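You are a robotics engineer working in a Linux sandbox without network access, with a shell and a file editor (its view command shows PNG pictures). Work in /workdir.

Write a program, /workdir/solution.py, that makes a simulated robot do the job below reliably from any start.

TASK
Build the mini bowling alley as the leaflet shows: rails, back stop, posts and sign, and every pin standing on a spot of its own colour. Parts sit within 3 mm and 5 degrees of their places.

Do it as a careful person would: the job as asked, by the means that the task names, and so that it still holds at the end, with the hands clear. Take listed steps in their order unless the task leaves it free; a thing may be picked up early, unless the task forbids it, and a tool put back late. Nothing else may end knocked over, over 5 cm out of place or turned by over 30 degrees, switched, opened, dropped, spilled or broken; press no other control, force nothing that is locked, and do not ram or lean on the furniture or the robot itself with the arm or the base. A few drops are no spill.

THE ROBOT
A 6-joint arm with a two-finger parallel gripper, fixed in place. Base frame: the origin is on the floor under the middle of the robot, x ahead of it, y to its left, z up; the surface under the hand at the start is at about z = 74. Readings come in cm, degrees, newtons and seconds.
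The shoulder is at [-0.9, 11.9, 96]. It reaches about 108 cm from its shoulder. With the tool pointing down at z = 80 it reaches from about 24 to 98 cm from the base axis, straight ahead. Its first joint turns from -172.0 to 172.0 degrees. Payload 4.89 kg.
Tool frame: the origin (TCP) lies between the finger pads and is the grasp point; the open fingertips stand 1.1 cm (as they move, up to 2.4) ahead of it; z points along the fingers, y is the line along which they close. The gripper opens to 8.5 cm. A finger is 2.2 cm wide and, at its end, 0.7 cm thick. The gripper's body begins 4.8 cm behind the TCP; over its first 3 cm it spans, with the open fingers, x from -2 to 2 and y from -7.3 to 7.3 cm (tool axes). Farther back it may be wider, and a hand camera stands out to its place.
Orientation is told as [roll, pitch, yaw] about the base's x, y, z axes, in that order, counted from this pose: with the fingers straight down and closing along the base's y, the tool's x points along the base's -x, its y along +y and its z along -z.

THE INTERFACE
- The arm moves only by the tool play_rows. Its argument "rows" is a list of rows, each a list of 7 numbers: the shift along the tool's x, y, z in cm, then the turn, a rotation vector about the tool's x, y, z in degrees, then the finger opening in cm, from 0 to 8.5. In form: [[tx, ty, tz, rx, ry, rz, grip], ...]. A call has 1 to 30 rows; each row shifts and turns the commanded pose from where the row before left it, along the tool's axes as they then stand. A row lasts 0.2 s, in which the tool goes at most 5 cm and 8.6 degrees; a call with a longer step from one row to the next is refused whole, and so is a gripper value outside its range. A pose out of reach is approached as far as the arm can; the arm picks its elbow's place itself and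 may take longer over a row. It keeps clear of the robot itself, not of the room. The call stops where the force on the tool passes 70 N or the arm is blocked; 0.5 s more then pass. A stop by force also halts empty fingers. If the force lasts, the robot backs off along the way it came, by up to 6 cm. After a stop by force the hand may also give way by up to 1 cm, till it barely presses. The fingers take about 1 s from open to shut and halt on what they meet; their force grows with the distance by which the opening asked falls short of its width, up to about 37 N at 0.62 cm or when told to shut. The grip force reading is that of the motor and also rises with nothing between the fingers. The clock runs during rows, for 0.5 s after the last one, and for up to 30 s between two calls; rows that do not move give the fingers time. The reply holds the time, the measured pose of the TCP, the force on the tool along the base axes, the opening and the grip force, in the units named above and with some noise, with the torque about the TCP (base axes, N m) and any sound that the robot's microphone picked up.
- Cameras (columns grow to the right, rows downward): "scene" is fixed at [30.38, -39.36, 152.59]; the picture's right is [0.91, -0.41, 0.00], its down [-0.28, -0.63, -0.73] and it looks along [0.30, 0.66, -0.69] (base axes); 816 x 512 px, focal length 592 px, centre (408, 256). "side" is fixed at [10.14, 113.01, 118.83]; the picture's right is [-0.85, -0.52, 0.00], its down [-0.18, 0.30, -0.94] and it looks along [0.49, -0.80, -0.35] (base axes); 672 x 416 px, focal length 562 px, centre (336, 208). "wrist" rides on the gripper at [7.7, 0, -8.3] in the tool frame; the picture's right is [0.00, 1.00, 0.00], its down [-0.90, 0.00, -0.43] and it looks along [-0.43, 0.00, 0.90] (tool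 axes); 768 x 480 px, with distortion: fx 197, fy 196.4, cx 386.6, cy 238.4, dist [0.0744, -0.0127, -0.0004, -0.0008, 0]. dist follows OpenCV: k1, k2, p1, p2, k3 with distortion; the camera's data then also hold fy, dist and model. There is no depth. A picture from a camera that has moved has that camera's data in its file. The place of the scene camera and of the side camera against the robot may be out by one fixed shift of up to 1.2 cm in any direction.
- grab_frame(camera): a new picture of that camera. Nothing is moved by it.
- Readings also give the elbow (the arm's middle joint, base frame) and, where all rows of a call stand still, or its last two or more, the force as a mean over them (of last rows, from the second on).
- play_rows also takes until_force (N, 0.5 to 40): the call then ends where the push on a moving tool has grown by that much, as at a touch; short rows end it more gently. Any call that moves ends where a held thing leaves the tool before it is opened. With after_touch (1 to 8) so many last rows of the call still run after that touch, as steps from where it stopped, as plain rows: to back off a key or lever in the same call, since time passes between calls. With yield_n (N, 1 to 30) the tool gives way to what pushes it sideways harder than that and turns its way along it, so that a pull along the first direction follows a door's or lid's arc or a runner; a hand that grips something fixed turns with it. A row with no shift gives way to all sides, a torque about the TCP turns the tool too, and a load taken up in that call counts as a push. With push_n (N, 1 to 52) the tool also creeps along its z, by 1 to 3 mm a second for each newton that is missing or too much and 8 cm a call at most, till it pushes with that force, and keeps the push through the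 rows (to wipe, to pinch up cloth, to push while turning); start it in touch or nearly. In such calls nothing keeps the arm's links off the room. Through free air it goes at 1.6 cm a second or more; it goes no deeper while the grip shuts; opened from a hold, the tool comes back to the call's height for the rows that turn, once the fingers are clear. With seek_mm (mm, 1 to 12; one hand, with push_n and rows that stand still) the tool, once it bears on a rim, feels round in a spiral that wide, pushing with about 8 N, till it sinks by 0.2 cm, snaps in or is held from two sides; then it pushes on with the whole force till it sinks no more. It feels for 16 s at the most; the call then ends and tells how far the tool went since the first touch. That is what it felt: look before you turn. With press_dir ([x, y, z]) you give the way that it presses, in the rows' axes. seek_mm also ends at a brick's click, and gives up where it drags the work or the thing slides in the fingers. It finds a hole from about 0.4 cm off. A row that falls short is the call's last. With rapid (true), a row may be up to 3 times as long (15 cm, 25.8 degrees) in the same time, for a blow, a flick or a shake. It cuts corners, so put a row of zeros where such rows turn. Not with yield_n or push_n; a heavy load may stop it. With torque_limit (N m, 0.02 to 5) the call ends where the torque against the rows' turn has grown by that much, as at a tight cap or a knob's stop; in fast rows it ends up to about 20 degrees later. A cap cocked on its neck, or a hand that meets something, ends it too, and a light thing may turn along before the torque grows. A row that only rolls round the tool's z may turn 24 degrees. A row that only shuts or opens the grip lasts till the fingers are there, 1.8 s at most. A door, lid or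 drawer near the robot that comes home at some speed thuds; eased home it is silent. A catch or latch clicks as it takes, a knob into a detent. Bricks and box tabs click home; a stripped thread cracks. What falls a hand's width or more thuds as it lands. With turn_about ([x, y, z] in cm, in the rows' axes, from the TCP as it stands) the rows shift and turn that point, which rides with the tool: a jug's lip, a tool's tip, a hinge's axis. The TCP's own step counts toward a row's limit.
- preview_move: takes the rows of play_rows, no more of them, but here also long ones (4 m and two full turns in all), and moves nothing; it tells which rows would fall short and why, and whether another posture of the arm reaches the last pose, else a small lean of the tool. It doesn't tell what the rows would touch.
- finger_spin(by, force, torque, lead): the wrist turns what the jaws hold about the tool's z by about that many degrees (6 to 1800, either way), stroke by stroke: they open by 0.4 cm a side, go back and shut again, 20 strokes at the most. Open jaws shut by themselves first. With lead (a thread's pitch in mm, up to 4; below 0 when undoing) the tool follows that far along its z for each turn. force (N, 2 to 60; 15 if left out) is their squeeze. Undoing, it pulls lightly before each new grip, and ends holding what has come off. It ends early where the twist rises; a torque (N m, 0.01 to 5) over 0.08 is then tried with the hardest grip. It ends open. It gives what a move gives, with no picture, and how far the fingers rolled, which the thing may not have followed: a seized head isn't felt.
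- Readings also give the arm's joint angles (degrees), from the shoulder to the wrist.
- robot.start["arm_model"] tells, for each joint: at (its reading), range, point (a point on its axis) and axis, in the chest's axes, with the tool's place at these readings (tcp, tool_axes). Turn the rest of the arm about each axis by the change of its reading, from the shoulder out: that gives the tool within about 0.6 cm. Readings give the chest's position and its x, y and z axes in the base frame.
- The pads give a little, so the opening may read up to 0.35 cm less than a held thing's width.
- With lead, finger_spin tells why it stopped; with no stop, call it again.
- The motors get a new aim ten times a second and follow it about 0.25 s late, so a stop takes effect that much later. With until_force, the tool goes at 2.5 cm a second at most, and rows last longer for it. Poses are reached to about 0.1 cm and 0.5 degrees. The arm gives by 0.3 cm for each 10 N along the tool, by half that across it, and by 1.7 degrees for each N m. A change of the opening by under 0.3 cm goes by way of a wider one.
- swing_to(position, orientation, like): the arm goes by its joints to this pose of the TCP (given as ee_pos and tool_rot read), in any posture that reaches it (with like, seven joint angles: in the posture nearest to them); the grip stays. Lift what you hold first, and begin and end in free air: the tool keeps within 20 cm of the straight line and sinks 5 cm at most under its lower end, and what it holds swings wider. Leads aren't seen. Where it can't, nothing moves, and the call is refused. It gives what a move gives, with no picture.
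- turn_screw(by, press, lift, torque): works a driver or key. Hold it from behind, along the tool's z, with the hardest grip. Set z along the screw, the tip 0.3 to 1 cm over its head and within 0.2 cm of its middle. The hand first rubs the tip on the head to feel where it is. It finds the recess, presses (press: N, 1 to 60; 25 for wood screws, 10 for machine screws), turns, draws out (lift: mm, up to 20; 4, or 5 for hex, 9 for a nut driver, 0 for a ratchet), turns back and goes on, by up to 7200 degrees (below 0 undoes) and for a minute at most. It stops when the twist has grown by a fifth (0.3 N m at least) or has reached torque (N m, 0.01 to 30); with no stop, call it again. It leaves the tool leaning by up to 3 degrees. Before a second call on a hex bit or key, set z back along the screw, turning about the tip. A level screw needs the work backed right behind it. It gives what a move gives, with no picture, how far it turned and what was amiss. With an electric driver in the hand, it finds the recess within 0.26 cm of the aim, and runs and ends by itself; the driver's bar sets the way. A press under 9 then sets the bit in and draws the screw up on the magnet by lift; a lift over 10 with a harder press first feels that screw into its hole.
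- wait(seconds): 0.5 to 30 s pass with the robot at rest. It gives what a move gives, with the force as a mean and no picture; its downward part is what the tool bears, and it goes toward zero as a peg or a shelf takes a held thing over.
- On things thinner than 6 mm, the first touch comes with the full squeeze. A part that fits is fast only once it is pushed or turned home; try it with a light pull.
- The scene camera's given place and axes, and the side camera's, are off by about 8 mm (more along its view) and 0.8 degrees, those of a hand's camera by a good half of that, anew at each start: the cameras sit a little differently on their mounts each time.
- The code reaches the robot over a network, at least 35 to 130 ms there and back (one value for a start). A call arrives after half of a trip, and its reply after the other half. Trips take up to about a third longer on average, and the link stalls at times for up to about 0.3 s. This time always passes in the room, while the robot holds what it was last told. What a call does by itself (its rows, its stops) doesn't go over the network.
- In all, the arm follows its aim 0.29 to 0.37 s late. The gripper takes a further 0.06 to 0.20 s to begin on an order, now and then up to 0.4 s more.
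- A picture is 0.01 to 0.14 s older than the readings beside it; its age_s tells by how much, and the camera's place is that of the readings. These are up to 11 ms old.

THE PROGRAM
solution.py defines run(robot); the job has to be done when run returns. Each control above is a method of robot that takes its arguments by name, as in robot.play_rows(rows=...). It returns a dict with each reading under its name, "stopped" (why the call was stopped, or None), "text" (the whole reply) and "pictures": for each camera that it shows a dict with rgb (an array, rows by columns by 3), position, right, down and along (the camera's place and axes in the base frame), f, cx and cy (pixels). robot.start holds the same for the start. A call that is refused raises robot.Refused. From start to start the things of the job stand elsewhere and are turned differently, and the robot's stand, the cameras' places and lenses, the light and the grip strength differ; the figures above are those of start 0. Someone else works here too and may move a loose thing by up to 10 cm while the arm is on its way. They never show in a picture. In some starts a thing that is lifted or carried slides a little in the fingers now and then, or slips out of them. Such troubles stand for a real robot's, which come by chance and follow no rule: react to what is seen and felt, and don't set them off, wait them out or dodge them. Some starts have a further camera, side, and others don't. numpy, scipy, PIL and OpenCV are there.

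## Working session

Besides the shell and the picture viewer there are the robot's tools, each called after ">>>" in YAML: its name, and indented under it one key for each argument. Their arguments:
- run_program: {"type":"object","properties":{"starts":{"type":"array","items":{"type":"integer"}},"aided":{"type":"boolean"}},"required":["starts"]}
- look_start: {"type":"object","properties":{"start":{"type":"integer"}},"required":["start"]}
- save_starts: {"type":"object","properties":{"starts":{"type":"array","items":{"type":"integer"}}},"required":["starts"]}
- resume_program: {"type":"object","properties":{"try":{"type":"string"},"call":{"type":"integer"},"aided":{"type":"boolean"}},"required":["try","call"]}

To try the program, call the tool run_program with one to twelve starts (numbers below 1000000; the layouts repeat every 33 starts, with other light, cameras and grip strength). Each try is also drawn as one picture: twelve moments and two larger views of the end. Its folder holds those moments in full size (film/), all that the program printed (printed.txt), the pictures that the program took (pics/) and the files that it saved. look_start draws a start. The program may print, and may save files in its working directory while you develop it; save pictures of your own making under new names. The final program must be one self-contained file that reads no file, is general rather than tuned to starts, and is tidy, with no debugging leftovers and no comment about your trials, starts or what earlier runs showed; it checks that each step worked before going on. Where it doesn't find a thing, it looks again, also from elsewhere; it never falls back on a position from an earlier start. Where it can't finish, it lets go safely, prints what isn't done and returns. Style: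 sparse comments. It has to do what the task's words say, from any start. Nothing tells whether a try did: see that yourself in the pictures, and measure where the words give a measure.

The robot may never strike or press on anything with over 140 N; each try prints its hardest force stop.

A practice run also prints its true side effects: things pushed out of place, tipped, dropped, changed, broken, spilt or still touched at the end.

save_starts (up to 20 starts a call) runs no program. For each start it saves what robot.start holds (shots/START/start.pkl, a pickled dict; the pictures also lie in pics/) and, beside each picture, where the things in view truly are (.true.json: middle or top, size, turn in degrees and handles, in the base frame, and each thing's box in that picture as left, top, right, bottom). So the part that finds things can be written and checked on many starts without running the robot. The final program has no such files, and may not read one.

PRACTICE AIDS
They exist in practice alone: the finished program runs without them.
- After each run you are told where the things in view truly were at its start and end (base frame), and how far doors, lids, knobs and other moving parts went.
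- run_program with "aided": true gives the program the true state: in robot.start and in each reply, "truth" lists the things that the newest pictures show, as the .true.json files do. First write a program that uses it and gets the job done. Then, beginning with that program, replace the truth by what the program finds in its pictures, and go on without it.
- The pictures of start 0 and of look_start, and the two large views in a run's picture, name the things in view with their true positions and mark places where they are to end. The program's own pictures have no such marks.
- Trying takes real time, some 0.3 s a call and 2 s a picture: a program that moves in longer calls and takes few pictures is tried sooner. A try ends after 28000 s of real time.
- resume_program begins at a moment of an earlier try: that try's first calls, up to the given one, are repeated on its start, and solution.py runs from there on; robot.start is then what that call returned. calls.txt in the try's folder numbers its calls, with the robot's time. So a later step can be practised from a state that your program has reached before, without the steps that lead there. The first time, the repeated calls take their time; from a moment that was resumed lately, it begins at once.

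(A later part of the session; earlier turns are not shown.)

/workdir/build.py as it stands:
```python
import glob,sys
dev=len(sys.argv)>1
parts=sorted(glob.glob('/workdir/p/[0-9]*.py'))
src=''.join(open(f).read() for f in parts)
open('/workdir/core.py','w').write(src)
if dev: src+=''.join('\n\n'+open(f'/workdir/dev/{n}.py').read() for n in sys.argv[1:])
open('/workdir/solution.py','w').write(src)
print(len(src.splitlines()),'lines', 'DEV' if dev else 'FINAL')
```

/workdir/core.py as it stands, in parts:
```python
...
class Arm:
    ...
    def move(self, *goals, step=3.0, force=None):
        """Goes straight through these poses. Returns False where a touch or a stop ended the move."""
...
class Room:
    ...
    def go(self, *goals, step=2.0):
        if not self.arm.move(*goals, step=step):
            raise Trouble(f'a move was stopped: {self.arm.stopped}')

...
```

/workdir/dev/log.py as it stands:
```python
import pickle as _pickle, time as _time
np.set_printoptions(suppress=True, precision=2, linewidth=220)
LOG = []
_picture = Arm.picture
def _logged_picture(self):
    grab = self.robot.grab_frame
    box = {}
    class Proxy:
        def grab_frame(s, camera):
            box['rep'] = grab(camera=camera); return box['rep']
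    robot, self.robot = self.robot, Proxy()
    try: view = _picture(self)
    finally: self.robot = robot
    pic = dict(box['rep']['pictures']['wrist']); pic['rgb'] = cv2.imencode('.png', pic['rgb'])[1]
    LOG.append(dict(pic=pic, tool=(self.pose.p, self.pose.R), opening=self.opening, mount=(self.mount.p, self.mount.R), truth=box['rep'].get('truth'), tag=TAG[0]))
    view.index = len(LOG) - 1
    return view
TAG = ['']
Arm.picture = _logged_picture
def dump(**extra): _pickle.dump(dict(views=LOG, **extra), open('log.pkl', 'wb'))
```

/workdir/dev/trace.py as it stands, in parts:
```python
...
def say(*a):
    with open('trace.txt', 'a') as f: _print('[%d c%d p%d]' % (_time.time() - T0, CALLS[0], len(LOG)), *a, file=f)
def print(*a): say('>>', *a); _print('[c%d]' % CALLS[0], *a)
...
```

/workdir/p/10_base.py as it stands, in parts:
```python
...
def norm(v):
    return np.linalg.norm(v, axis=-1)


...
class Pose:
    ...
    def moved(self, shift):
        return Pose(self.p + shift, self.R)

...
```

```bash
cd /workdir && sed -n 1,300p p/40_parts.py
```

```text
# ---------------------------------------------------------------- the parts

class Solid:
    """A box, rounded by a radius, that the hand keeps clear of."""

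    def __init__(self, pose, low, high, radius=0.0):
        low, high = np.array(low, float), np.array(high, float)
        self.pose, self.half, self.radius = pose @ Pose((low + high) / 2), (high - low) / 2, radius

    def distance(self, points):
        q = np.abs(self.pose.local(points)) - self.half
        return norm(np.maximum(q, 0)) + np.minimum(q.max(-1), 0) - self.radius


def askew(pose):
    return pose.z[2] < 0.965 or abs(pose.x[2]) > 0.1


def nudge(pose, pivot, v):
    """The pose shifted by v[:3] and turned by v[3:6] about `pivot`, all in its own axes."""
    return pose @ Pose(pivot + v[:3], turn(v[3:6])) @ Pose(-pivot)


def motion_rows(points, normals, pivot):
    """How far points move along their normals with each part of a nudge."""
    return np.c_[normals, np.radians(np.cross(points - pivot, normals))]


def fit_edges(edges, views, pose, prior, pivot, spans):
    """The pose near this one that best matches a part's edges in these views, and what share of them they confirm."""
    total = np.zeros(7)
    for span in spans:
        points, normals, offsets, clean = map(np.concatenate, zip(*(edges(view, pose, span) for view in views)))
        if clean.sum() < 12:
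            return pose, 0.0
        design = np.c_[motion_rows(points, normals, pivot), np.ones(len(offsets))][clean]
        v, miss = robust_solve(design, offsets[clean], 0.05, np.r_[prior, 0.02], total)
        pose, total[:6] = nudge(pose, pivot, v), total[:6] + v[:6]
    return pose, np.sum(miss < 0.12) / len(clean)


def tone_edges(view, pose, points, runs, normals, span):
    """Those short stretches of an outline that are in sight, their normals, how far out an edge shows, and if it is a clean one."""
    t = np.arange(-span - 0.3, span + 0.31, 0.06)
    stretches = points[:, None] + runs[:, None] * np.linspace(-0.46, 0.46, 12)[:, None]
    pixels = view.pixel(pose.at(stretches[:, None] + (normals[:, None] * t[:, None])[:, :, None]))
    slope = uniform_filter1d(norm(np.gradient(tones(sample(view.rgb, pixels)).mean(2), axis=1)), 5, axis=1)
    best = np.argmax(np.minimum(slope, 0.05) * np.exp(-(t / (span + 0.2)) ** 2) + 0.01 * slope, 1)
    weight = slope ** 2 * (np.abs(t - t[best, None]) < 0.26) + 1e-14
    clean = slope[np.arange(len(best)), best] > 0.004 + 1.5 * np.percentile(slope, 20, axis=1)
    seen = sample(view.clear, pixels).min((1, 2)) > 0.99
    return points[seen], normals[seen], (weight @ t / weight.sum(1))[seen], clean[seen]


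class Rod:
    """A turned part. Its frame lies in the middle of its foot, with z along its axis."""

    def __init__(self, name, colour, outline, holds, proof, stripes=(-1, -1)):
        self.name, self.colour, self.holds, self.proof, self.stripes = name, colour, holds, proof, stripes
        self.outline = np.array(outline, float)
        self.length, self.radius = self.outline[-1, 1], self.outline[:, 0].max()
        edges = np.diff(self.outline, axis=0)
        slopes = bearing(edges) - 90
        rings = []
        for start, edge, slope, after in zip(self.outline, edges, slopes, np.r_[slopes[1:], 90]):
            rings += [(*(start + t * edge), slope) for t in np.linspace(0, 1, int(norm(edge) / 0.3) + 2)]
            rings += [(*(start + edge), a) for a in np.arange(slope, after, 12)[1:]]
        r, h, slope = (column[:, None, None] for column in np.array(rings).T)
        around = heading(np.arange(0, 360, 7.5))
        self.skin = r * around + h * Z
        self.normals = np.cos(np.radians(slope)) * around + np.sin(np.radians(slope)) * Z

    def width(self, h):
        return 2 * np.interp(h, self.outline[1:-1, 1], self.outline[1:-1, 0])

    def plain(self, h):
        return (h < self.stripes[0]) | (h > self.stripes[1])

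    def grip(self, hold, tilt):
        """The tool's pose in the part's frame, for a hand that holds it at this height and leans this far from its axis."""
        R = turn(tilt * Y) @ axes(-Z, X)
        depth = max(1.3 * np.cos(np.radians(tilt)), 1.1)
        return Pose(hold * Z - (fingertip(0) - depth) * R[:, 2], R)

    def balls(self):
        h = np.linspace(0.6 * self.radius, self.length - 0.5, 9)
        return np.c_[0 * h, 0 * h, h, np.maximum(self.width(h), self.width(h + 1)) / 2]

    def solids(self, pose):
        body = self.outline[self.outline[:, 0] > 0.9 * self.radius, 1].max()
        top = self.width(self.length - 0.6) / 2
        return [Solid(pose, 0.5 * self.radius * Z, (body - 0.4) * Z, self.radius),
                Solid(pose, (body - 0.4) * Z, (self.length - 0.4) * Z, top + 0.05)]

    def edges(self, view, pose, span):
        """The outline's points in sight, their normals, how far out from them an edge shows, and if it is a clean one."""
        eye = pose.local(view.pose.p)
        facing = ((self.skin - eye) * self.normals).sum(-1) > 0
        rim = facing != np.roll(facing, 1, 1)
        rim[1:] |= facing[1:] != facing[:-1]
        rim &= self.plain(self.skin[..., 2])
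        points, normals = self.skin[rim], self.normals[rim]
        keep = np.unique(np.round(view.pixel(pose.at(points)) / 2) @ [1e4, 1], return_index=True)[1]
        points, rays = points[keep], unit(points[keep] - eye)
        normals = unit(normals[keep] - rays * (normals[keep] * rays).sum(-1, keepdims=True))
        sight = points + 0.3 * normals - eye
        h = np.linspace(0, self.length, 18)
        crossings = eye + sight[:, None] * ((h - eye[2]) / (sight[:, 2:] + 1e-9))[..., None]
        outermost = (norm(crossings[..., :2]) > self.width(h) / 2).all(1)
        points, normals = points[outermost], normals[outermost]
        t = np.arange(-min(span, 0.9 * self.radius), span + 0.01, 0.04)
        pixels = view.pixel(pose.at(points[:, None] + normals[:, None] * t[:, None]))
        painted = paint(sample(view.chroma, pixels), self.colour)
        rough = t[np.argmax(np.cumsum(painted - 0.5, 1), 1)]
        slope = (np.gradient(sample(view.rgb, pixels), axis=1) ** 2).sum(-1) + 1e-6
        slope *= np.exp(-((t - rough[:, None]) / 0.2) ** 2)
        inner = t < rough[:, None]
        clean = (inner.sum(1) > 2) & (rough < span - 0.1) & (np.abs(painted - inner).mean(1) < 0.2)
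        seen = sample(view.clear, pixels).min(1) > 0.99
        return points[seen], normals[seen], (slope @ t / slope.sum(1))[seen], clean[seen]

    def fit(self, views, pose, prior, pivot=None):
        pivot = self.length / 2 * Z if pivot is None else pivot
        return fit_edges(self.edges, views, pose, np.r_[prior, 1e-3], pivot, (0.9, 0.6, 0.45))

    def locate_held(self, view, pose, pivot, first):
        """The pose in the fingers, in which the part may have turned a little about the pads, or None."""
        pose, support = self.fit([view], pose, (0.2, 0.08, 0.03, 0.5, 2.0), pivot)
        return pose if support > 0.5 else None

    def fit_top(self, views, pose):
        return pose, 0.0

    def cover(self, view, pose):
        """What share of the part's inside shows its colour, or None where too little of it is in sight."""
        h = np.linspace(0.7, self.length - 0.5, 14)
        h = h[self.plain(h), None]
        across = unit(np.cross(pose.z, pose.p - view.pose.p))
        points = np.concatenate([pose.p + h * pose.z + side * 0.3 * self.width(h) * across for side in (-1, 0, 1)])
        free = view.sees(points) & (open_to(view.sample(view.chroma, points), self.colour) > 0.7)
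        return np.mean(view.paint(self.colour, points[free]) > 0.5) if free.mean() > 0.35 else None

    def search(self, volume, slope, floors, least, most=12):
        """Scored poses where the colour shows of a part that stands (slope 90), leans or lies."""
        lying, axis = slope < 90, turn(-slope * Y) @ X
        h = np.linspace(0.8, self.length - 0.7, 9)
        h = h[self.plain(h) & (lying or h > self.length - 8)]
        if lying:
            model = Pose(axis[0] * np.array([-self.length / 2, 0, self.radius]), axes(axis, Z))
            ring, angles = np.array([Y, -Y]), np.arange(0, 360, 10)
        else:
            model, ring, angles = Pose(), heading(np.arange(0, 360, 60)), [0]
        around = (h[:, None] * Z + ring[:, None] * (self.width(h)[:, None] / 2 + 0.9)).reshape(-1, 3)
        beyond = np.array([self.length + 1.0, -1.0][:1 + lying])[:, None] * Z
        points = model.at(np.r_[h[:, None] * Z, around, beyond])
        weights = np.r_[np.full(len(h), 1 / len(h)), np.full(len(around), -0.5 / len(around)), np.full(len(beyond), -0.1)]
        return [(score, pose @ model) for score, pose in
                itertools.islice(volume.search(points, weights, angles, floors, least, apart=1.7), most)]


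class Pin(Rod):
    RINGS = np.array([2.55, 3.05, 3.45, 3.8, 4.3])

    def fit_top(self, views, pose):
        """The pose of a standing pin, told by its flat top, and how well the views agree on it."""
        top = pose.at((self.length - 0.03) * Z)
        found = [(view, find_circle(view, top, 0.885, (0.5, 0.35, 0.25, 0.25), least=0.6))
                 for view in views if angle_between(view.pose.p - top, Z) < 60]
        shifts = np.array([centre - top for view, centre in found if centre is not None and norm(centre - top) < 0.9
                           and strength(view.sample(view.chroma, centre), self.colour) > 0.12])
        if len(shifts) == 0:
            return pose, 0.0
        misses = norm(shifts - np.median(shifts, 0))
        if np.sum(misses < 0.15) < max(min(len(views), 2), len(shifts) / 2):
            return pose, 0.0
        return pose.moved(shifts[misses < 0.15].mean(0)), 1 - np.minimum(misses, 0.3).mean()

    def locate_held(self, view, pose, pivot, first):
        """The pose in the fingers, told by the two white rings, or None. Small turns are left to the touch and to a later look."""
        pitches, scores = np.arange(-100, 100, 0.5), []
        for pitch in pitches:
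            guess = nudge(pose, pivot, np.r_[0, 0, 0, pitch * Y])
            around = heading(bearing(guess.local(view.pose.p)) + np.arange(-40, 41, 10))
            colours = view.sample(view.rgb, guess.at(self.radius * around + self.RINGS[:, None, None] * Z))
            white = np.log(colours.min(-1) + 8).mean(1)
            scores.append(white[1::2].min() - white[::2].mean() - np.ptp(white[::2]) / 3)
        scores = np.array(scores)
        if scores[np.abs(pitches) < 7].max() > max(0.08, 0.6 * scores.max()):
            return pose
        return nudge(pose, pivot, np.r_[0, 0, 0, pitches[np.argmax(scores)] * Y]) if scores.max() > 0.2 else None


class Post(Rod):
    def contour(self, view, pose, span):
        """Like `edges`, but by any change of tone, which also shows against other wood."""
        eye, ends = pose.local(view.pose.p), np.outer([0, self.length], Z)
        across = unit(np.cross(Z, eye))
        axis, sides = np.outer(np.repeat(np.linspace(1, self.length - 1, 8), 2), Z), np.tile([across, -across], (8, 1))
        out = unit(np.cross(ends - eye, across))
        out *= np.sign(out[:, 2:]) * [[-1], [1]]
        points = np.r_[axis + self.radius * sides, np.repeat(ends + 0.35 * unit(out * [1, 1, 0]), 2, 0)]
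        runs = np.repeat([1.5 * Z, 0.4 * across], [16, 4], 0)
        return tone_edges(view, pose, points, runs, np.r_[sides, np.repeat(out, 2, 0)], span)

    def fit_fallen(self, views, pose):
        """The pose near this one that best matches the outline, and how well that, the ends and the colour confirm it."""
        def fit(guess):
            return fit_edges(self.contour, views, guess, (1, 1, 1, 8, 8, 1e-3), self.length / 2 * Z, (0.8, 0.5, 0.3, 0.3))

        views = nearest_views(views, pose.at(self.length / 2 * Z), 10)
        sights = unit(pose.local(np.reshape([view.pose.p for view in views], (-1, 3)))[:, :2])
        if len(views) < 3 or np.abs(sights @ sights.T).min() > 0.96:
            return pose, 0.0
        pose, support = fit(pose)
        if support > 0.55:
            pose, support = max((fit(pose @ Pose(shift * Z)) for shift in (0, -1, 1, -2.2, 2.2)), key=lambda found: found[1])
        _, normals, offsets, clean = map(np.concatenate, zip(*(self.contour(view, pose, 0.3) for view in views)))
        ends = (clean & (np.abs(offsets) < 0.13))[np.abs(normals[:, 2]) > 0.01]
        covers = [cover for cover in (self.cover(view, pose) for view in views) if cover is not None]
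        return pose, support * np.mean(covers or 0) * (0.6 + 0.4 * ends.sum() / max(len(ends), 1))


Grip = namedtuple('Grip', 'liking entry tool gauge opening across rise', defaults=[False, 0 * Z])


class Panel:
    """A cardboard part. Its frame lies in the middle of its lower edge, with x along it and z up."""
    FLUTE, GAUGE = 0.765, 0.48

    def __init__(self, name, top_line, ends, crests, travel, push, slack, holds, slots=(), thickness=0.3):
        self.name, self.top_line, self.holds, self.thickness = name, np.array(top_line, float), holds, thickness
        self.half, self.height = self.top_line[-1, 0], self.top_line[0, 1]
        self.ends, self.travel, self.push, self.slack = np.array(ends), travel, push, slack
        self.crests = np.interp(np.arange(max(crests) + 1), list(crests), list(crests.values()))
        corners, stretches = np.r_[self.top_line, [(self.half, 0), (-self.half, 0)], self.top_line[:1]], []
        for a, b in [*zip(corners, corners[1:]), *np.array(slots)]:
            run = unit(b - a) * min(norm(b - a) - 0.6, 2.3)
            count = int(norm(b - a) / (3.5 if a[1] == b[1] else 1.4)) + 1
            stretches += [(middle, run) for middle in np.linspace(a + 0.7 * run, b - 0.7 * run, count)]
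        self.outline, self.runs = np.insert(stretches, 1, 0, axis=-1).swapaxes(0, 1)

    def top(self, s, w=0.0):
        s, w = np.broadcast_arrays(s, w)
        return np.stack([s, w, np.interp(s, *self.top_line.T)], -1)

    def balls(self):
        top = self.top(np.linspace(-self.half, self.half, int(self.half) + 2))
        return np.c_[np.r_[top, top * [1, 1, 0] + 0.3 * Z], np.full(2 * len(top), self.thickness / 2 + 0.15)]

    def solids(self, pose):
        spans = zip(self.top_line, self.top_line[1:])
        return [Solid(pose, (a[0], 0, 0), (b[0], 0, max(a[1], b[1])), self.thickness / 2) for a, b in spans]

    def levelled(self, pose):
        """The upright pose with the same middle of the top edge."""
        return Pose(pose.at(self.top(0.0)), axes(Z, pose.x)) @ Pose(-self.top(0.0))

    def grips(self, pose):
        """The ways to take the part, in its frame. If it leans, the hand pinches it at `entry` and rolls it up as it rises."""
        if not askew(pose):
            tools = [(0.1 * (depth - side), Pose(self.top(self.holds[0]) - depth * Z, axes(-Z, side * X)))
                     for side, depth in itertools.product((-1, 1), (0.1, 1.0))]
            return [Grip(liking, tool, tool, self.GAUGE, self.GAUGE + 1.5) for liking, tool in tools]
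        grips = self.grips_across(pose) if pose.z[2] < 0.6 else []
        for side, s, slant, bite in itertools.product((-1, 1), self.holds, (0, 15, 30, 42, 52), (1.9, 1.45, 1.0)):
            top, tangent = self.top(s), np.tan(np.radians(slant))
            tool = Pose(top + (fingertip(0) - bite) * Z, axes(-Z, side * X))
            roll = turn(-np.sign(pose.y[2]) * slant * X)
            R = roll @ tool.R
            entry = Pose(top - bite / 2 * np.hypot(1, tangent) * Z + (bite / 2 - fingertip(0)) * R[:, 2], R)
            liking = 0.6 * (bite - 1.9) - (slant / 90) ** 2 - 0.02 * abs(s - self.holds[0]) - 0.1 * side
            grips.append(Grip(liking, entry, tool, self.GAUGE, self.GAUGE + 0.9 + bite * tangent, False, roll @ top - top))
        return grips

    def grips_across(self, pose):
        """Grips on the two long edges of a lying part, with the fingers square to it or upright."""
        grips, slope = [], np.degrees(np.arctan(pose.z[2] / pose.y[2]))
        for side, s, roll in itertools.product((-1, 1), self.holds, (0, slope)):
            width, R = self.top(s)[2], axes(-np.sign(pose.y[2]) * Y, side * X)
            middle, opening = np.array([s, 0, width / 2]), min(width + 1.2, 8.5)
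            reach = Pose((self.thickness / 2 - fingertip(opening)) * R[:, 2], R)
            entry = Pose(middle, turn(roll * X)) @ reach @ Pose(width / 2 * abs(np.sin(np.radians(roll))) * Z)
            if width in self.top_line[:, 1]:
                grips.append(Grip(-1 - abs(s) / 50, entry, Pose(middle) @ reach, width - 0.15, opening, True))
        return grips

    def search(self, speckle, least, roll=0, angles=None, top=2.5):
        """Yields (score, pose) where the flutes of the top edge show."""
        model = Pose(R=turn(roll * X))
        on = model.at(self.top(np.linspace(0.5 - self.half, self.half - 0.5, 16)))
        beside = np.r_[on[::3] + 1.6 * Y, on[1::3] - 1.6 * Y]
        beyond = model.at(self.top(np.outer([-1, 1], self.half + np.array([0.9, 1.8])).ravel()))
        weights = np.r_[np.full(16, 1 / 16), np.full(len(beside), -0.7 / len(beside)), np.full(4, -1 / 16)]
        angles = np.arange(0, 180 if self.height == self.top_line[-1, 1] else 360, 36 / self.half) if angles is None else angles
        for score, pose in speckle.search(np.r_[on, beside, beyond], weights, angles, TABLE + np.arange(0, top, 0.4), least):
            yield score, pose @ model

    def search_flat(self, lines, roll, angles, floors):
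```

```bash
cd /workdir && sed -n 300,530p p/40_parts.py; cat mock.py dev/drop.py; cat lg.sh
```

```text
    def search_flat(self, lines, roll, angles, floors):
        """Yields (score, pose) where the two long edges show."""
        model = Pose(R=turn(roll * X))
        top = self.top(np.linspace(0.5 - self.half, self.half - 0.5, 16))
        beyond = self.top(np.outer([-1, 1], self.half + np.array([0.9, 1.8])).ravel())
        points = np.r_[top, top * X, top[::2] * [1, 1, 0.3], top[1::2] * [1, 1, 0.7], beyond, beyond * X]
        weights = np.repeat([1 / 32, -1 / 16, -1 / 40], [32, 16, 8])
        for score, pose in lines.search(model.at(points), weights, angles, floors, 0.15, apart=1.0):
            yield score, pose @ model

    def edges(self, view, pose, span):
        eye = pose.local(view.pose.p)
        normals = unit(np.cross(self.runs, self.outline - eye)) * np.sign(eye[1])
        found = tone_edges(view, pose, self.outline, self.runs, normals, span)
        return [part[np.abs(unit(found[0] - eye)[:, 1]) > 0.2] for part in found]

    def fit_face(self, views, pose):
        """The pose near this one that best matches the outline, and how well that and the face's colour confirm it."""
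        def sight(view):
            rays = pose.local(view.pose.p) - self.outline
            return view.sees(pose.at(self.outline)) @ (np.minimum(np.abs(unit(rays)[:, 1]), 0.5) / norm(rays))

        def fit(guess):
            return fit_edges(self.edges, views, guess, (1, 1, 1, 15, 3, 3), self.top(0.0) / 2, (0.8, 0.5, 0.35, 0.35))

        views = sorted(views, key=sight)[-6:]
        pose, support = fit(pose)
        if support > 0.45:
            pose, support = max((fit(pose @ Pose(shift * X)) for shift in (0, -1.4, 1.4)), key=lambda found: found[1])
        face = pose.at(self.top(np.linspace(2.5 - self.half, self.half - 2.5, 14))[:, None] * grid([1], [1], [0.25, 0.5, 0.75])[0])
        fitting = np.concatenate([self.coloured(view, face)[view.sees(face)] for view in views])
        return pose, support * fitting.sum() / max(len(fitting), 60)

    def coloured(self, view, points):
        return strength(view.sample(view.chroma, points), 'wood') > 0.15

    def sightings(self, view, pose, span):
        """Places along the top edge, and how far across from them the flutes show."""
        s = np.arange(self.ends[0] + 0.2, self.ends[1] - 0.2, self.FLUTE / 8)
        w = np.arange(-span - 0.3, span + 0.31, 0.05)
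        pixels = view.pixel(pose.at(self.top(s[:, None], w)))
        light = np.sqrt(sample(view.rgb, pixels)[..., 0] + 8)
        seen = cv2.erode(sample(view.clear, pixels).min(1)[:, None], np.ones((9, 1))) > 0.99
        ripple = (light - cv2.blur(light, (1, 8))) * seen * np.exp(-2j * np.pi * s / self.FLUTE)[:, None]
        found = []
        for i in range(0, len(s) - 32, 12):
            window = np.hanning(34)[1:-1] * seen[i:i + 32, 0]
            energy = np.abs(window @ ripple[i:i + 32] / 16) ** 2
            middle = np.argmax(np.convolve(energy, np.ones(7), 'same'))
            near = np.abs(w - w[middle]) < 0.33
            if window.sum() > 14 and abs(w[middle]) <= span and energy[near].mean() > 0.002 + 3 * np.median(energy[~near]):
                found.append((s[i + 16], energy[near] @ w[near] / energy[near].sum()))
        return np.reshape(found, (-1, 2)).T

    def line_up(self, view, pose, spans):
        """The pose moved across and turned to match the top edge in a view from straight over it, or None."""
        for span in spans:
            s, w = self.sightings(view, pose, span)
            if len(s) < 4:
                return None
            v, miss = robust_solve(np.c_[np.ones(len(s)), np.radians(s)], w, 0.05, (2, 10), (0, 0))
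            pose = pose.varied([0, v[0], 0, 0, 0, v[1]])
        return pose if np.median(miss) < 0.08 else None

    def edge_points(self):
        return self.top(np.arange(*self.ends, self.FLUTE / 8)[:, None], np.array([-0.08, 0, 0.08]))

    def crests_shown(self, view, pose, options):
        """For each option of a nudge, how much brighter each flute's crest is than the troughs on its two sides."""
        points = self.top(np.add.outer(self.crests, self.FLUTE * np.array([-0.5, 0, 0.5]))[..., None], np.array([-0.07, 0.07]))
        pixels = view.pixel(pose.at(nudged(points, self.top(0.0), options)))
        light = np.sqrt(sample(view.rgb[..., 0], pixels) + 8).mean(-1)
        return (light[..., 1:2] - light[..., ::2]) * (sample(view.clear, pixels[..., 1, :, :]) > 0.99)

    def ends_shown(self, view, pose, options):
        """For each option of a nudge, how much more the top edge stands out just within its ends than just beyond them."""
        along = self.ends[:, None] + np.outer([-1, 1], np.linspace(-0.7, 0.7, 14))
        points = pose.at(nudged(self.top(along[..., None], np.array([-0.4, 0.4, -0.1, 0, 0.1])), self.top(0.0), options))
        colours = np.sqrt(view.sample(view.rgb, points) + 8)
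        beside = np.linspace(colours[..., :1, :], colours[..., 1:2, :], 5)
        unlike = norm(colours[..., 2:, :] - beside).min(0).mean(-1)
        within, beyond = unlike[..., :6].mean(-1), unlike[..., -6:].mean(-1)
        return ((within - beyond) / (within + beyond + 0.5) * view.sees(points).all((-2, -1))).mean(-1)

    def locate(self, views, pose):
        """The pose that matches the top edge in views from straight over it, or None.

        The flutes fix it but for whole periods, which the ends then tell.
        """
        pose, pivot, found = self.levelled(pose), self.top(0.0), []
        sights = sorted(((view, self.line_up(view, pose, (0.5,)) or pose) for view in views), key=lambda sight: sight[0].pose.p @ pose.x)
        if (sights[-1][0].pose.p - sights[0][0].pose.p) @ pose.x < 4:
            return None

        def match(options):
            return np.mean([self.crests_shown(*sight, options) for sight in sights], (0, 2, 3)) - (options[:, 3] / 30) ** 2

        def likeness(options):
            return alike(*(flutes(view, frame.at(nudged(self.edge_points(), pivot, options))) for view, frame in (sights[0], sights[-1])))

        for rise in (-1.1, 0, 1.1):
            v, best = climb(match, np.arange(-0.33, 0.34, 0.13), [0], rise + np.arange(-0.49, 0.5, 0.14), np.arange(-6, 6.1, 10 / self.half))
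            options = v + np.outer(np.arange(-4, 5), [self.FLUTE, 0, 0, 0])
            crests = np.mean([np.clip(3 * self.crests_shown(*sight, options).min(-1) / max(best, 1), 0, 1) for sight in sights], (0, 2))
            ends = np.mean([self.ends_shown(*sight, options) for sight in sights], 0)
            found += zip(crests + ends / 6 - norm(options[:, :3] * (0.5, 0, 1)) / 80, options)
        merit, v = max(found, key=lambda option: option[0])
        around = np.array([-1, 0, 1])
        v = climb(match, v[0] + 0.05 * around, [0], v[2] + 0.08 * around, v[3] + 3 / self.half * around)[0]
        v, best = climb(likeness, v[:1], [0], v[2] + 0.1 * around, v[3] + 7 / self.half * around)
        return nudge(sights[0][1], pivot, np.r_[v[:3], v[3] * Y]) if merit > 0.8 and best > 0.7 else None

    def locate_held(self, view, pose, pivot, first):
        """The pose in the fingers, or None. `first` is the view and the pose from when the part was gripped."""
        first_view, first_pose = first
        pivot = np.r_[first_pose.local(first_view.pose.p)[0], pivot[1:]]
        edge = first_pose.local((self.line_up(first_view, first_pose, (0.4,)) or first_pose).at(self.edge_points()))
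        edge = edge[(np.abs(edge[:, 0, 0] - pivot[0]) < 8) & first_view.sees(first_pose.at(edge)).all(1)]
        if len(edge) < 24:
            return None
        pattern = flutes(first_view, first_pose.at(edge))

        def likeness(options):
            return alike(pattern, flutes(view, pose.at(nudged(edge, pivot, options)))) - (options / (3, 3, 30, 60)) ** 2 @ np.ones(4)

        along = np.arange(-0.2, 0.21, 0.1)
        v, best = climb(likeness, along, (-0.04, 0, 0.04), np.arange(-0.3, 0.31, 0.1), (-1.5, 0, 1.5))
        if best < 0.8:
            v, best = climb(likeness, along, (v[1], v[1] + 0.02), np.arange(-3.6, 1.5, 0.12), np.arange(-10, 10.1, 2.5))
        return nudge(pose, pivot, np.r_[v[0], 0, v[2], 0, v[3], 0]) if best > 0.5 else None


class BackStop(Panel):
    def coloured(self, view, points):
        return ~super().coloured(view, points) & (view.sample(view.rgb, points).max(-1) < np.median(view.rgb[::8, ::8]))


class Sign(Panel):
    """Where the sign lies flat, it is told by the white frame on its face and taken by its upper and lower edge."""
    MIDDLE, FRAME = 2.75 * Z, np.array([5.85, 0, 2.4])

    def solids(self, pose):
        if not askew(pose):
            return super().solids(pose)
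        return [Solid(pose, -6.3 * X, 6.3 * X + self.height * Z, 0.18)] + [Solid(pose, (x, 0, 0.4), (x, 0, 4.2), 0.8) for x in (-7, 7)]

    def grips_across(self, pose):
        grips = []
        for side, lean, along in itertools.product((-1, 1), (0, -15, 15, -30, 30, -42, 42), (0, -2.5, 2.5)):
            R = turn(lean * Z) @ axes(-np.sign(pose.y[2]) * Y, side * X)
            back = fingertip(self.height) + (1.1 * abs(R[0, 2]) - 0.55) / abs(R[1, 2])
            tool = Pose(self.MIDDLE + along * X - back * R[:, 2], R)
            grips.append(Grip(-abs(lean) / 100 - abs(along) / 20, tool, tool, self.height - 0.1, self.height + 1.4, True))
        return grips

    def edges(self, view, pose, span):
        """The frame's points in sight, their normals, how far out from them its line shows, and if it is a clean one."""
        eye, along = pose.local(view.pose.p), np.linspace(-0.85, 0.85, 17)
        frame = np.array([(side, 0, t) for side in (-1, 1) for t in along[::2]] + [(t, 0, side) for side in (-1, 1) for t in along])
        points, normals = self.MIDDLE + self.FRAME * frame + 0.18 * np.sign(eye[1]) * Y, np.trunc(frame)
        t = np.arange(-span - 0.24, span + 0.25, 0.03)
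        pixels = view.pixel(pose.at(points[:, None] + normals[:, None] * t[:, None]))
        light = np.sqrt(sample(view.rgb[..., 0], pixels) + 8)
        ridge = light[:, 8:-8] - np.maximum(light[:, :-16], light[:, 16:])
        weight = np.maximum(ridge - 0.6 * ridge.max(1, keepdims=True), 1e-9)
        normals[:, 1] = ((points - eye) * normals).sum(1) / (eye - points)[:, 1]
        seen = sample(view.clear, pixels).min(1) > 0.99
        return points[seen], normals[seen], (weight @ t[8:-8] / weight.sum(1))[seen], ridge.max(1)[seen] > 0.5

    def fit_face(self, views, pose):
        """The sleeves, which end short of the upper edge, tell which way up the sign lies."""
        views = [view for view in nearest_views(views, pose.at(self.MIDDLE), 10) if abs(unit(pose.local(view.pose.p))[1]) > 0.4][:6]
        if len(views) < 2:
            return pose, 0.0
        pose, support = fit_edges(self.edges, views, pose, (1, 1, 1, 10, 10, 10), self.MIDDLE, (0.9, 0.6, 0.4, 0.25))
        probes = pose.at(grid([-7, 7], [0], [0.4, 1.8, 3.7, 5.1]))
        colours = np.array([view.sample(view.rgb, probes) for view in views])
        lower, _, upper = norm(np.diff(colours, axis=-2)).mean((0, 1, 2))
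        return pose if upper > lower else nudge(pose, self.MIDDLE, np.r_[0, 0, 0, 180 * Y]), support

    def locate_held(self, view, pose, pivot, first):
        if abs(pose.local(view.pose.p)[1]) < 2:
            return super().locate_held(view, pose, pivot, first)
        pose, support = fit_edges(self.edges, [view], pose, (0.5, 0.3, 0.03, 1, 0.3, 3), self.MIDDLE, (0.9, 0.6, 0.4, 0.25))
        return pose if support > 0.6 else None


def nudged(points, pivot, options):
    """The points for each option of a shift and a pitch."""
    moved = (points - pivot).reshape(-1, 3) @ turn(-options[:, 3:] * Y) + pivot + options[:, None, :3]
    return moved.reshape(-1, *points.shape)


def flutes(view, points):
    """The fine pattern along rows of points, and where it is in sight."""
    pixels = view.pixel(points)
    light = np.sqrt(sample(view.rgb[..., 0], pixels) + 8)
    return light - uniform_filter1d(light, 8, axis=-2), uniform_filter1d(sample(view.clear, pixels), 9, axis=-2) > 0.99


def alike(a, b):
    seen = a[1] & b[1]
    both, first, second = ((p * q * seen).sum((-2, -1)) for p, q in ((a[0], b[0]), (a[0], a[0]), (b[0], b[0])))
    return both / np.sqrt(first * second + 1e-6) * (seen.mean((-2, -1)) > 0.5)


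def climb(merit, *ranges):
    """The option of highest merit on a grid, refined, and its merit."""
    options = grid(*ranges).reshape(-1, len(ranges))
    around = grid(*([0] if len(r) < 2 else (r[1] - r[0]) * np.arange(-1, 2) for r in ranges)).reshape(-1, len(ranges))
    for fineness in (0.5, 0.5, 0.25, 0.25, 0.1, 0):
        merits = merit(options)
        options = options[np.argmax(merits)] + fineness * around
    return options[0], merits.max()


PIN_OUTLINE = [(0, 0), (1.3, 0), (1.43, 0.15), (1.48, 4.0), (1.42, 4.6), (1.27, 5.2), (1.03, 5.85), (0.82, 6.4),
               (0.74, 6.85), (0.74, 7.25), (0.9, 7.27), (0.9, 8.4), (0.82, 8.5), (0, 8.5)]
PINS = {colour: Pin(colour + ' pin', colour, PIN_OUTLINE, holds=(7.9, 1.6), proof=0.35, stripes=(2.3, 4.3)) for colour in ROWS}
POST = Post('post', 'wood', [(0, 0), (0.4, 0), (0.5, 0.15), (0.5, 13.35), (0.4, 13.5), (0, 13.5)], holds=(10.8, 12.4, 8.8),
            proof=0.7)
RAIL = Panel('rail', [(-19.2, 6.1), (-6.7, 6.1), (2.9, 3.1), (19.2, 3.1)], ends=(-19.24, 18.6),
             crests={0: -16.42, 13: -6.48, 26: 3.1, 46: 18.42}, travel=GROOVE_DEPTH, push=5, slack=(0.27, 0.35, 0.25),
             holds=(-5.0, -7.8, -10.5, 4.5), slots=[[(-17.6, 3.6), (-17.6, 5.7)]])
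BACK_STOP = BackStop('back stop', [(-11.4, 8.2), (11.4, 8.2)], ends=(-10.98, 10.98), crests={0: -10.72, 28: 10.72}, travel=5.3,
                     push=14, slack=(0.2, 0.45, 0.25), holds=(0.0, -3.5, 3.5),
                     slots=[[(x, 0.4), (x, 2.5)] for x in (-GROOVE_X, GROOVE_X)])
SIGN = Sign('sign', [(-7.8, 5.5), (7.8, 5.5)], ends=(-6.24, 6.24), crests={0: -5.64, 15: 5.64}, travel=SLEEVE_DEPTH, push=5,
            slack=(0.35, 0.35, 0.4), holds=(0.0, -3.0, 3.0), thickness=1.6)
from off import *
def make_job(s,flip=False,built=True,jit=2.6):
    class R: start=pickle.load(open(f'/workdir/shots/{s}/start.pkl','rb'))
    j=Job(R()); o,a=true_lane(s); j.lane=L=Pose(o,turn(np.degrees(a)*Z))
    up=L.R@[np.sin(np.radians(30)),0,np.cos(np.radians(30))]; normal=L.R@[np.cos(np.radians(30)),0,-np.sin(np.radians(30))]
    import core; core.find_stand_end=lambda v,l,s: np.sign(s)*26.2; j.fence_off([],Pose(L.at([18.3,jit,-2.3]),axes(up,unit(np.cross(normal,Z)))),20.7); j.fixtures[1].pose=j.fixtures[1].pose.moved(-jit*L.y)
    for t in truth(s):
        if 'pin' in t['name']:
            k=PINS[t['name'].split()[0]]; c=np.array(t['centre'])
            if t['tilt']<45: j.things.append(Thing(k,Pose(c-4.22*Z)))
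            else:
                d=heading(t['yaw']+90.); d=d*np.sign(d@(c-L.at([4.6,30,0])))*(-1 if flip else 1)
                j.things.append(Thing(k,Pose(c-4.25*d,axes(d,Z))))
    if built:
        for st in STAGES[:4]:
            for p in st: t=Thing(p.kind,L@p.pose); t.place=p; j.things.append(t)
    def go(*goals,step=2): j.arm.aim=j.arm.pose=goals[-1]
    j.go=go
    go(Pose(L.at([0,-10,26]),axes(-Z,-X)))
    return j
def dry(j,verbose=False):
    out=[]
    for st in STAGES[4:]:
        for _ in range(30):
            if not j.empty(st): break
            try:
                (rod,pick,pose),place=j.choose_move(j.empty(st))
                room,tool,back,j.arm.grip=pick[:4]; j.arm.opening=j.arm.grip
                j.travel(tool.moved(back)); j.go(tool)
                rod.pose=Pose(rod.pose.p,axes(rod.pose.z,np.cross(rod.pose.z,tool.y))); rod.moves+=1
                j.held,j.grip,rod.place=rod,rod.pose.inverse()@tool,None; j.arm.opening=rod.kind.width(pick.hold)
                tilt=angle_between(tool.z,-rod.pose.z)
                j.go(tool.moved(5*Z))
                if not rod.upright: j.travel((pose@j.grip).moved(10*Z))
                j.travel((pose@j.grip).moved(3*Z)); j.held=None
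                was=rod.upright; rod.pose,rod.place=pose,place; j.go((pose@j.grip)@Pose(-5*Z))
                if not place or not was or room<0.4: out.append('%s%s%.0f%s(%.1f)'%(rod.kind.name[0],'' if was else 'L' if pick.hold>5 else 'Lbody',tilt,'' if place else '>S' if rod.upright else '>L',room))
            except Trouble as e:
                out.append('TROUBLE %s: %s'%(e,[(t.kind.name[0],j.lane.local(t.middle)[:2].round(0).tolist(),round(norm((t.middle-j.kin.base)[:2]))) for t in j.things if not t.place and any(p.kind is t.kind for p in st)])); j.held=None; break
    return out
if __name__=='__main__':
    import sys
    from multiprocessing import Pool
    def one(a):
        t=time.time(); j=make_job(*a)
        if a[1] and all(t.upright for t in j.things): return None
        r=dry(j); return '%s %s %.0fs %s'%(a[0],'flip' if a[1] else '',time.time()-t,' '.join(r))
    ss=[int(a) for a in sys.argv[1:]] or range(33)
    with Pool(2) as p:
        for r in p.imap(one,[(s,f) for s in ss for f in (False,True)]):
            if r: print(r,flush=True)
import random as _rnd
DROP = {'post': [0, 1], 'pin': [0, 3, 6, 8]}
_SEEN = {}; _LEFT = [None]; LIMIT[:] = [1400, 14]
_take0 = Job.take
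def _take(j, thing, tool, back, gauge, lift, **k):
    key = 'pin' if thing.kind in PINS.values() else thing.kind.name
    n = len([t for t in j.things if t.place and (t.kind in PINS.values() if key == 'pin' else t.kind is thing.kind)])
    _LEFT[0] = None
    if lift and n in DROP.get(key, []) and (key, n) not in _SEEN:
        _SEEN[key, n] = 1; _LEFT[0] = _rnd.Random(int(j.lane.p[0] * 1e4) + len(_SEEN)).randint(3, 22)
    _take0(j, thing, tool, back, gauge, lift, **k)
Job.take = _take
_play0 = Arm.play
def _play(a, rows, **o):
    j = JOB[0]
    if _LEFT[0] is None or not j.held or a.grip > 0: return _play0(a, rows, **o)
    if len(rows) <= _LEFT[0] and not o:
        _LEFT[0] -= len(rows); return _play0(a, rows, **o)
    k = 0 if o else _LEFT[0]; _LEFT[0] = None
    rows = [[*map(float, r), 0.0 if i < k - 1 else j.gauge + 1.2] for i, r in enumerate(([] if o else list(rows[:k + 2])) + [np.zeros(6)] * 2)]
    a.read(a.robot.play_rows(rows=rows)); say('DROP', j.held.kind.name, j.lane.local(a.pose.p))
    _play0(a, np.zeros((1, 6))); a.stopped = 'test drop'
Arm.play = _play
_ts = Job.take_stock
def _ts2(j, v, **k):
    _ts(j, v, **k)
    say('loose', [(t.kind.name[:2], j.lane.local(t.middle).round(1).tolist(), true_of(t.kind, t.pose)) for t in j.things if not t.place and not t.upright], 'racks', len(j.racks))
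Job.take_stock = _ts2
#!/bin/bash
sed 's/array//g; s/stopped in row 5: it sank.*/sank/; s/stopped in r$/S/; s/  */ /g; s/\[ /[/g; s/ \]/]/g' runs/$1/trace.txt | cut -c1-${W:-125} | sed -n "${2:-1,999}p"
```

```bash
cd /workdir && python build.py >/dev/null && time timeout 570 python mock.py 2>&1 | cut -c1-220
```

```text
0  9s 
1  7s 
2  6s 
3  9s bL45(1.5)
3 flip 9s bL55(1.3)
4  23s gL45(0.2) gL55(1.1)
4 flip 10s gL65(0.5) gL45(1.5)
5  6s yL45(1.1)
5 flip 6s yL45(1.5)
6  10s 
7  10s bL45(1.5)
7 flip 10s bL65(1.2)
8  21s gL90>L(1.5) gL55(0.5) yL115>L(1.1) yL45(0.5)
8 flip 9s gL55(1.2) yL45(1.5)
9  18s bL90>L(1.5) bL45(0.5) yL45(1.1)
9 flip 18s bLbody55>L(1.7) bL45(0.5) yL55(1.0)
10  16s gL45(1.1) yL90>L(1.0) yL45(0.5)
10 flip 10s gL45(1.1) yL55(1.1)
11  5s 
12  8s 
13  6s gL45(1.1)
13 flip 6s gL45(1.5)
14  4s 
15  39s bLbody130>L(0.0) bL55(0.5)
15 flip 8s bL55(0.5)
16  7s 
17  15s bLbody65>L(1.2) bL55(0.5) g45(0.4)
17 flip 15s bL90>L(1.5) bL55(0.5) g45(0.4)
18  4s 
19  9s bL65(1.1)
19 flip 16s bL90>L(1.0) bL45(0.5)
20  14s gL115>L(1.5) gL55(0.5)
20 flip 8s gL55(1.5)
21  8s 
22  7s 
23  7s 
24  13s yL138>L(1.0) yL45(0.5)
24 flip 7s yL45(1.5)
25  23s bL45(1.5) gLbody115>L(0.1) gL55(0.5)
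25 flip 11s bL65>S(1.2) gL55(0.8)
26  6s 
27  24s bL115>L(1.0) bL55(0.5) yLbody65>L(1.2) yL45(0.5)
27 flip 17s bL90>L(1.1) bL45(0.5) yL45(1.5)
28  13s gL90>L(1.5) gL55(0.5)
28 flip 8s gL65(1.2)
29  9s 
30  11s bL45(1.5)
30 flip 16s bL90>L(1.5) bL55(0.5)
31  16s bL115>L(1.1) bL45(0.5) gL45(1.5)
31 flip 9s bL55(1.5) gL55(0.9)
32  6s 
real	4m52.654s
user	9m36.778s
sys	0m0.523s
```

```bash
cd /workdir && cat ed.py && cat dev/trace.py && cat build.py && grep -n "def \|^class " dev/log.py 2>/dev/null | head
```

```text
def sub(path, old, new, cnt=1):
    path='/workdir/'+path; s=open(path).read(); assert s.count(old)>=1, (path, old[:60]); open(path,'w').write(s.replace(old,new,cnt))
def between(path, a, b, new):
    path='/workdir/'+path; s=open(path).read(); i=s.index(a); j=s.index(b,i) if b else len(s); open(path,'w').write(s[:i]+new+s[j:])
import functools as _ft, traceback as _tb
T0 = _time.time(); CALLS = [0]; NOW = [0]; TRUTH = [None]; JOB = []
_print = print
def say(*a):
    with open('trace.txt', 'a') as f: _print('[%d c%d p%d]' % (_time.time() - T0, CALLS[0], len(LOG)), *a, file=f)
def print(*a): say('>>', *a); _print('[c%d]' % CALLS[0], *a)
def verdict(j, robot):
    T = {}
    for cam in ('scene', 'wrist'):
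        for t in robot.grab_frame(camera=cam).get('truth') or []: T[t['name'], tuple(t['centre'])] = t
    if not T: return
    out = []
    for p in [p for st in STAGES for p in st]:
        key = {'post': 'post', 'rail': 'rail', 'back stop': 'back', 'sign': 'sign'}.get(p.kind.name, p.kind.name.split()[0])
        mid = p.pose.at({'post': 6.7, 'rail': 3.0, 'back': 4.1, 'sign': 2.75}.get(key, 4.2) * Z)
        c = [(norm(j.lane.local(t['centre']) - mid), t['tilt']) for t in T.values() if key in t['name']]
        out.append('%s%.2f%s' % (key[0], min(c)[0], '/%d' % min(c)[1] if min(c)[1] > 1 else '') if c else key[0] + '?')
    print('errors', ' '.join(out))
class Abort(BaseException): pass
LIMIT = [750, 3]
class _Count:
    def __init__(s, r): s.r = r; s.start = r.start; s.Refused = r.Refused
    def __getattr__(s, n):
        f = getattr(s.r, n)
        def g(**k):
            if CALLS[0] > LIMIT[0]: raise Abort('call limit')
            CALLS[0] += 1; rep = f(**k); TRUTH[0] = rep.get('truth') or TRUTH[0]; return rep
        return g
def true_of(kind, pose):
    if not TRUTH[0]: return ''
    mid = pose.at(kind.length / 2 * Z) if isinstance(kind, Rod) else pose.at(kind.top_line[:, 1].max() / 2 * Z)
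    key = {'post': 'post', 'rail': 'rail', 'back stop': 'back', 'sign': 'sign'}.get(kind.name, kind.name.split()[0])
    c = [t for t in TRUTH[0] if key in t['name']]
    if not c: return 'not in truth'
    t = min(c, key=lambda t: norm(mid - t['centre']))
    yaw = '' if isinstance(kind, Rod) else ' dyaw %.1f' % ((bearing(pose.x) - t['yaw'] + 90) % 180 - 90)
    return 'e%s t%.1f/%s%s' % ((mid - t['centre']) @ JOB[0].lane.R, angle_between(pose.z, Z), t['tilt'], yaw)
def _wrap(cls, name, after=None, before=None):
    f = getattr(cls, name)
    @_ft.wraps(f)
    def g(self, *a, **k):
        old = TAG[0]; TAG[0] = name
        pre = before(self, *a, **k) if before else None
        try: r = f(self, *a, **k)
        finally: TAG[0] = old
        if after: after(self, r, pre, *a, **k)
        return r
    setattr(cls, name, g)
def _loc(j, p): return j.lane.local(p)
def _gr(j): return j.grip
def _note(**k): LOG[-1].update(k)
def _P(p): return (p.p, p.R)
def _load(j, r, g0):
    d = g0 @ j.grip.inverse()
    _note(kind=j.held.kind.name, pose=_P(j.arm.pose @ g0.inverse()), pivot=g0.at(PAD), first=j.first_sight[0].index, first_pose=_P(j.first_sight[1]))
    say('load', j.held.kind.name, 'None' if g0 is j.grip else 'd %s %s' % (d.p, rotvec_of(d.R)), 'at', _loc(j, r.p), true_of(j.held.kind, r))
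_wrap(Job, 'look_at_load', _load, _gr)
_wrap(Job, 'look_at_panel', lambda j, r, pre, t: say('panel', t.kind.name, r, _loc(j, t.pose.p), 'yaw %.1f' % (bearing(t.pose.x) - bearing(j.lane.x)), true_of(t.kind, t.pose)))
_locate = Panel.locate
def _ploc(k, views, pose): LOG[views[-1].index].update(kind=k.name, pose=_P(pose), views=[v.index for v in views]); return _locate(k, views, pose)
Panel.locate = _ploc
_wrap(Job, 'take', None, lambda j, t, way, back, gauge, lift, **k: (_note(kind=t.kind.name, pose=_P(t.pose)) if isinstance(t.kind, Rod) else 0, say("take", t.kind.name, _loc(j, t.pose.p), 'tilt %.0f/%.0f' % (angle_between(way.z, -t.pose.z), angle_between(way.z, -Z)), 's %.1f' % t.pose.local(way.p)[0], 'open %.1f' % j.arm.grip, true_of(t.kind, t.pose))))
_wrap(Job, 'lower', lambda j, r, pre, *a, **k: say('lower short %.2f' % r, 'F', j.arm.force @ j.lane.R, (j.arm.stopped or '')[:12]))
_wrap(Arm, 'feel_for_gap', lambda a, r, p0, *x: say('seek', (a.pose.p - p0.p) @ JOB[0].lane.R, a.stopped), lambda a, *x: a.pose)
_wrap(Job, 'take_stock', lambda j, r, pre, v, **k: say('stock', ' '.join(t.kind.name[:2] + ('' if t.upright else 'L') + ('*' if t.place else '') for t in j.things)))
_wrap(Job, 'look_at_pins', lambda j, r, pre, v: say('pins', ' '.join('%s%s%s(%.2f,%.2f)' % (t.kind.name[0], '' if t.upright else 'L', '*' if t.place else '', *(_loc(j, t.pose.p) - (t.place.pose.p if t.place else 0))[:2]) for t in j.things if t.kind in PINS.values())))
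_wrap(Room, 'follow_lane', lambda j, r, l0, v: l0 is not j.lane and say('lane moved', l0.local(j.lane.p), '%.2f' % (bearing(j.lane.x) - bearing(l0.x))), lambda j, v: j.lane)
_wrap(Job, 'look_at_post', lambda j, r, pre, t: say('post', true_of(t.kind, t.pose)))
_wrap(Job, 'sweep'); _wrap(Job, 'take_rod'); _wrap(Job, 'set_pin'); _wrap(Job, 'find_lane', lambda j, r, pre: say('lane', j.lane.p, '%.2f' % bearing(j.lane.x)))
def _lg(j):
    say('let_go'); LIMIT[1] -= 1
    if LIMIT[1] < 0: raise Abort('troubles')
_wrap(Job, 'let_go', None, _lg)
def _panel_pre(j, t): return t.pose

_init = Job.__init__
def _ji(self, robot): _init(self, robot); JOB.append(self)
Job.__init__ = _ji
_run = run
def run(robot):
    try: _run(_Count(robot))
    except Abort as a: print('ABORT', a)
    except Exception: print(_tb.format_exc())
    finally:
        j = JOB[0]
        if j.lane: verdict(j, robot); dump(lane=_P(j.lane), mount=_P(j.arm.mount))
        say('end')
import glob,sys
dev=len(sys.argv)>1
parts=sorted(glob.glob('/workdir/p/[0-9]*.py'))
src=''.join(open(f).read() for f in parts)
open('/workdir/core.py','w').write(src)
if dev: src+=''.join('\n\n'+open(f'/workdir/dev/{n}.py').read() for n in sys.argv[1:])
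open('/workdir/solution.py','w').write(src)
print(len(src.splitlines()),'lines', 'DEV' if dev else 'FINAL')
5:def _logged_picture(self):
9:        def grab_frame(s, camera):
20:def dump(**extra): _pickle.dump(dict(views=LOG, **extra), open('log.pkl', 'wb'))
```

```bash
cd /workdir && python - <<'E'
from ed import sub as S, between as B
S('p/10_base.py','''    """A step that could not be done."""
''','''    """A step that could not be done."""


# A fit to too few or too poor pictures may also fail in the numerics.
SETBACKS = (Trouble, ValueError, IndexError, cv2.error)
''')
S('p/70_job.py','''            except Trouble as trouble:
                print(f'{kind''','''            except SETBACKS as trouble:
                print(f'{kind''')
S('p/70_job.py','except (Trouble, robot.Refused) as trouble:','except (*SETBACKS, robot.Refused) as trouble:')
S('p/70_job.py','''        self.go(self.arm.aim.moved(back), step=1.5)

    def let_go''','''        self.arm.move(self.arm.aim.moved(back), step=1.5)

    def let_go''')
S('p/50_find.py','''                continue
            thing.pose = pose
''','''                continue
            if norm(thing.middle - frame.p) < size[0] / 3 or norm(pose.p - thing.pose.p) > 0.5:
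                thing.pose = pose
''')
S('dev/trace.py','def print(*a): say(','def print(*a): _sys.exc_info()[0] not in (None, Trouble, Abort) and say(_tb.format_exc()); say(')
S('dev/trace.py','import functools as _ft,','import sys as _sys, functools as _ft,')
E
grep -n "update_pins(" p/*.py; python build.py log trace drop
```

```text
p/50_find.py:101:def update_pins(views, lane, frame, size, things):
p/70_job.py:125:        self.things = update_pins(views, self.lane, self.lane, TABLE_PATCH,
p/70_job.py:163:            self.things = update_pins(views, self.lane, Pose(point), (50, 50), self.things)
2283 lines DEV
```

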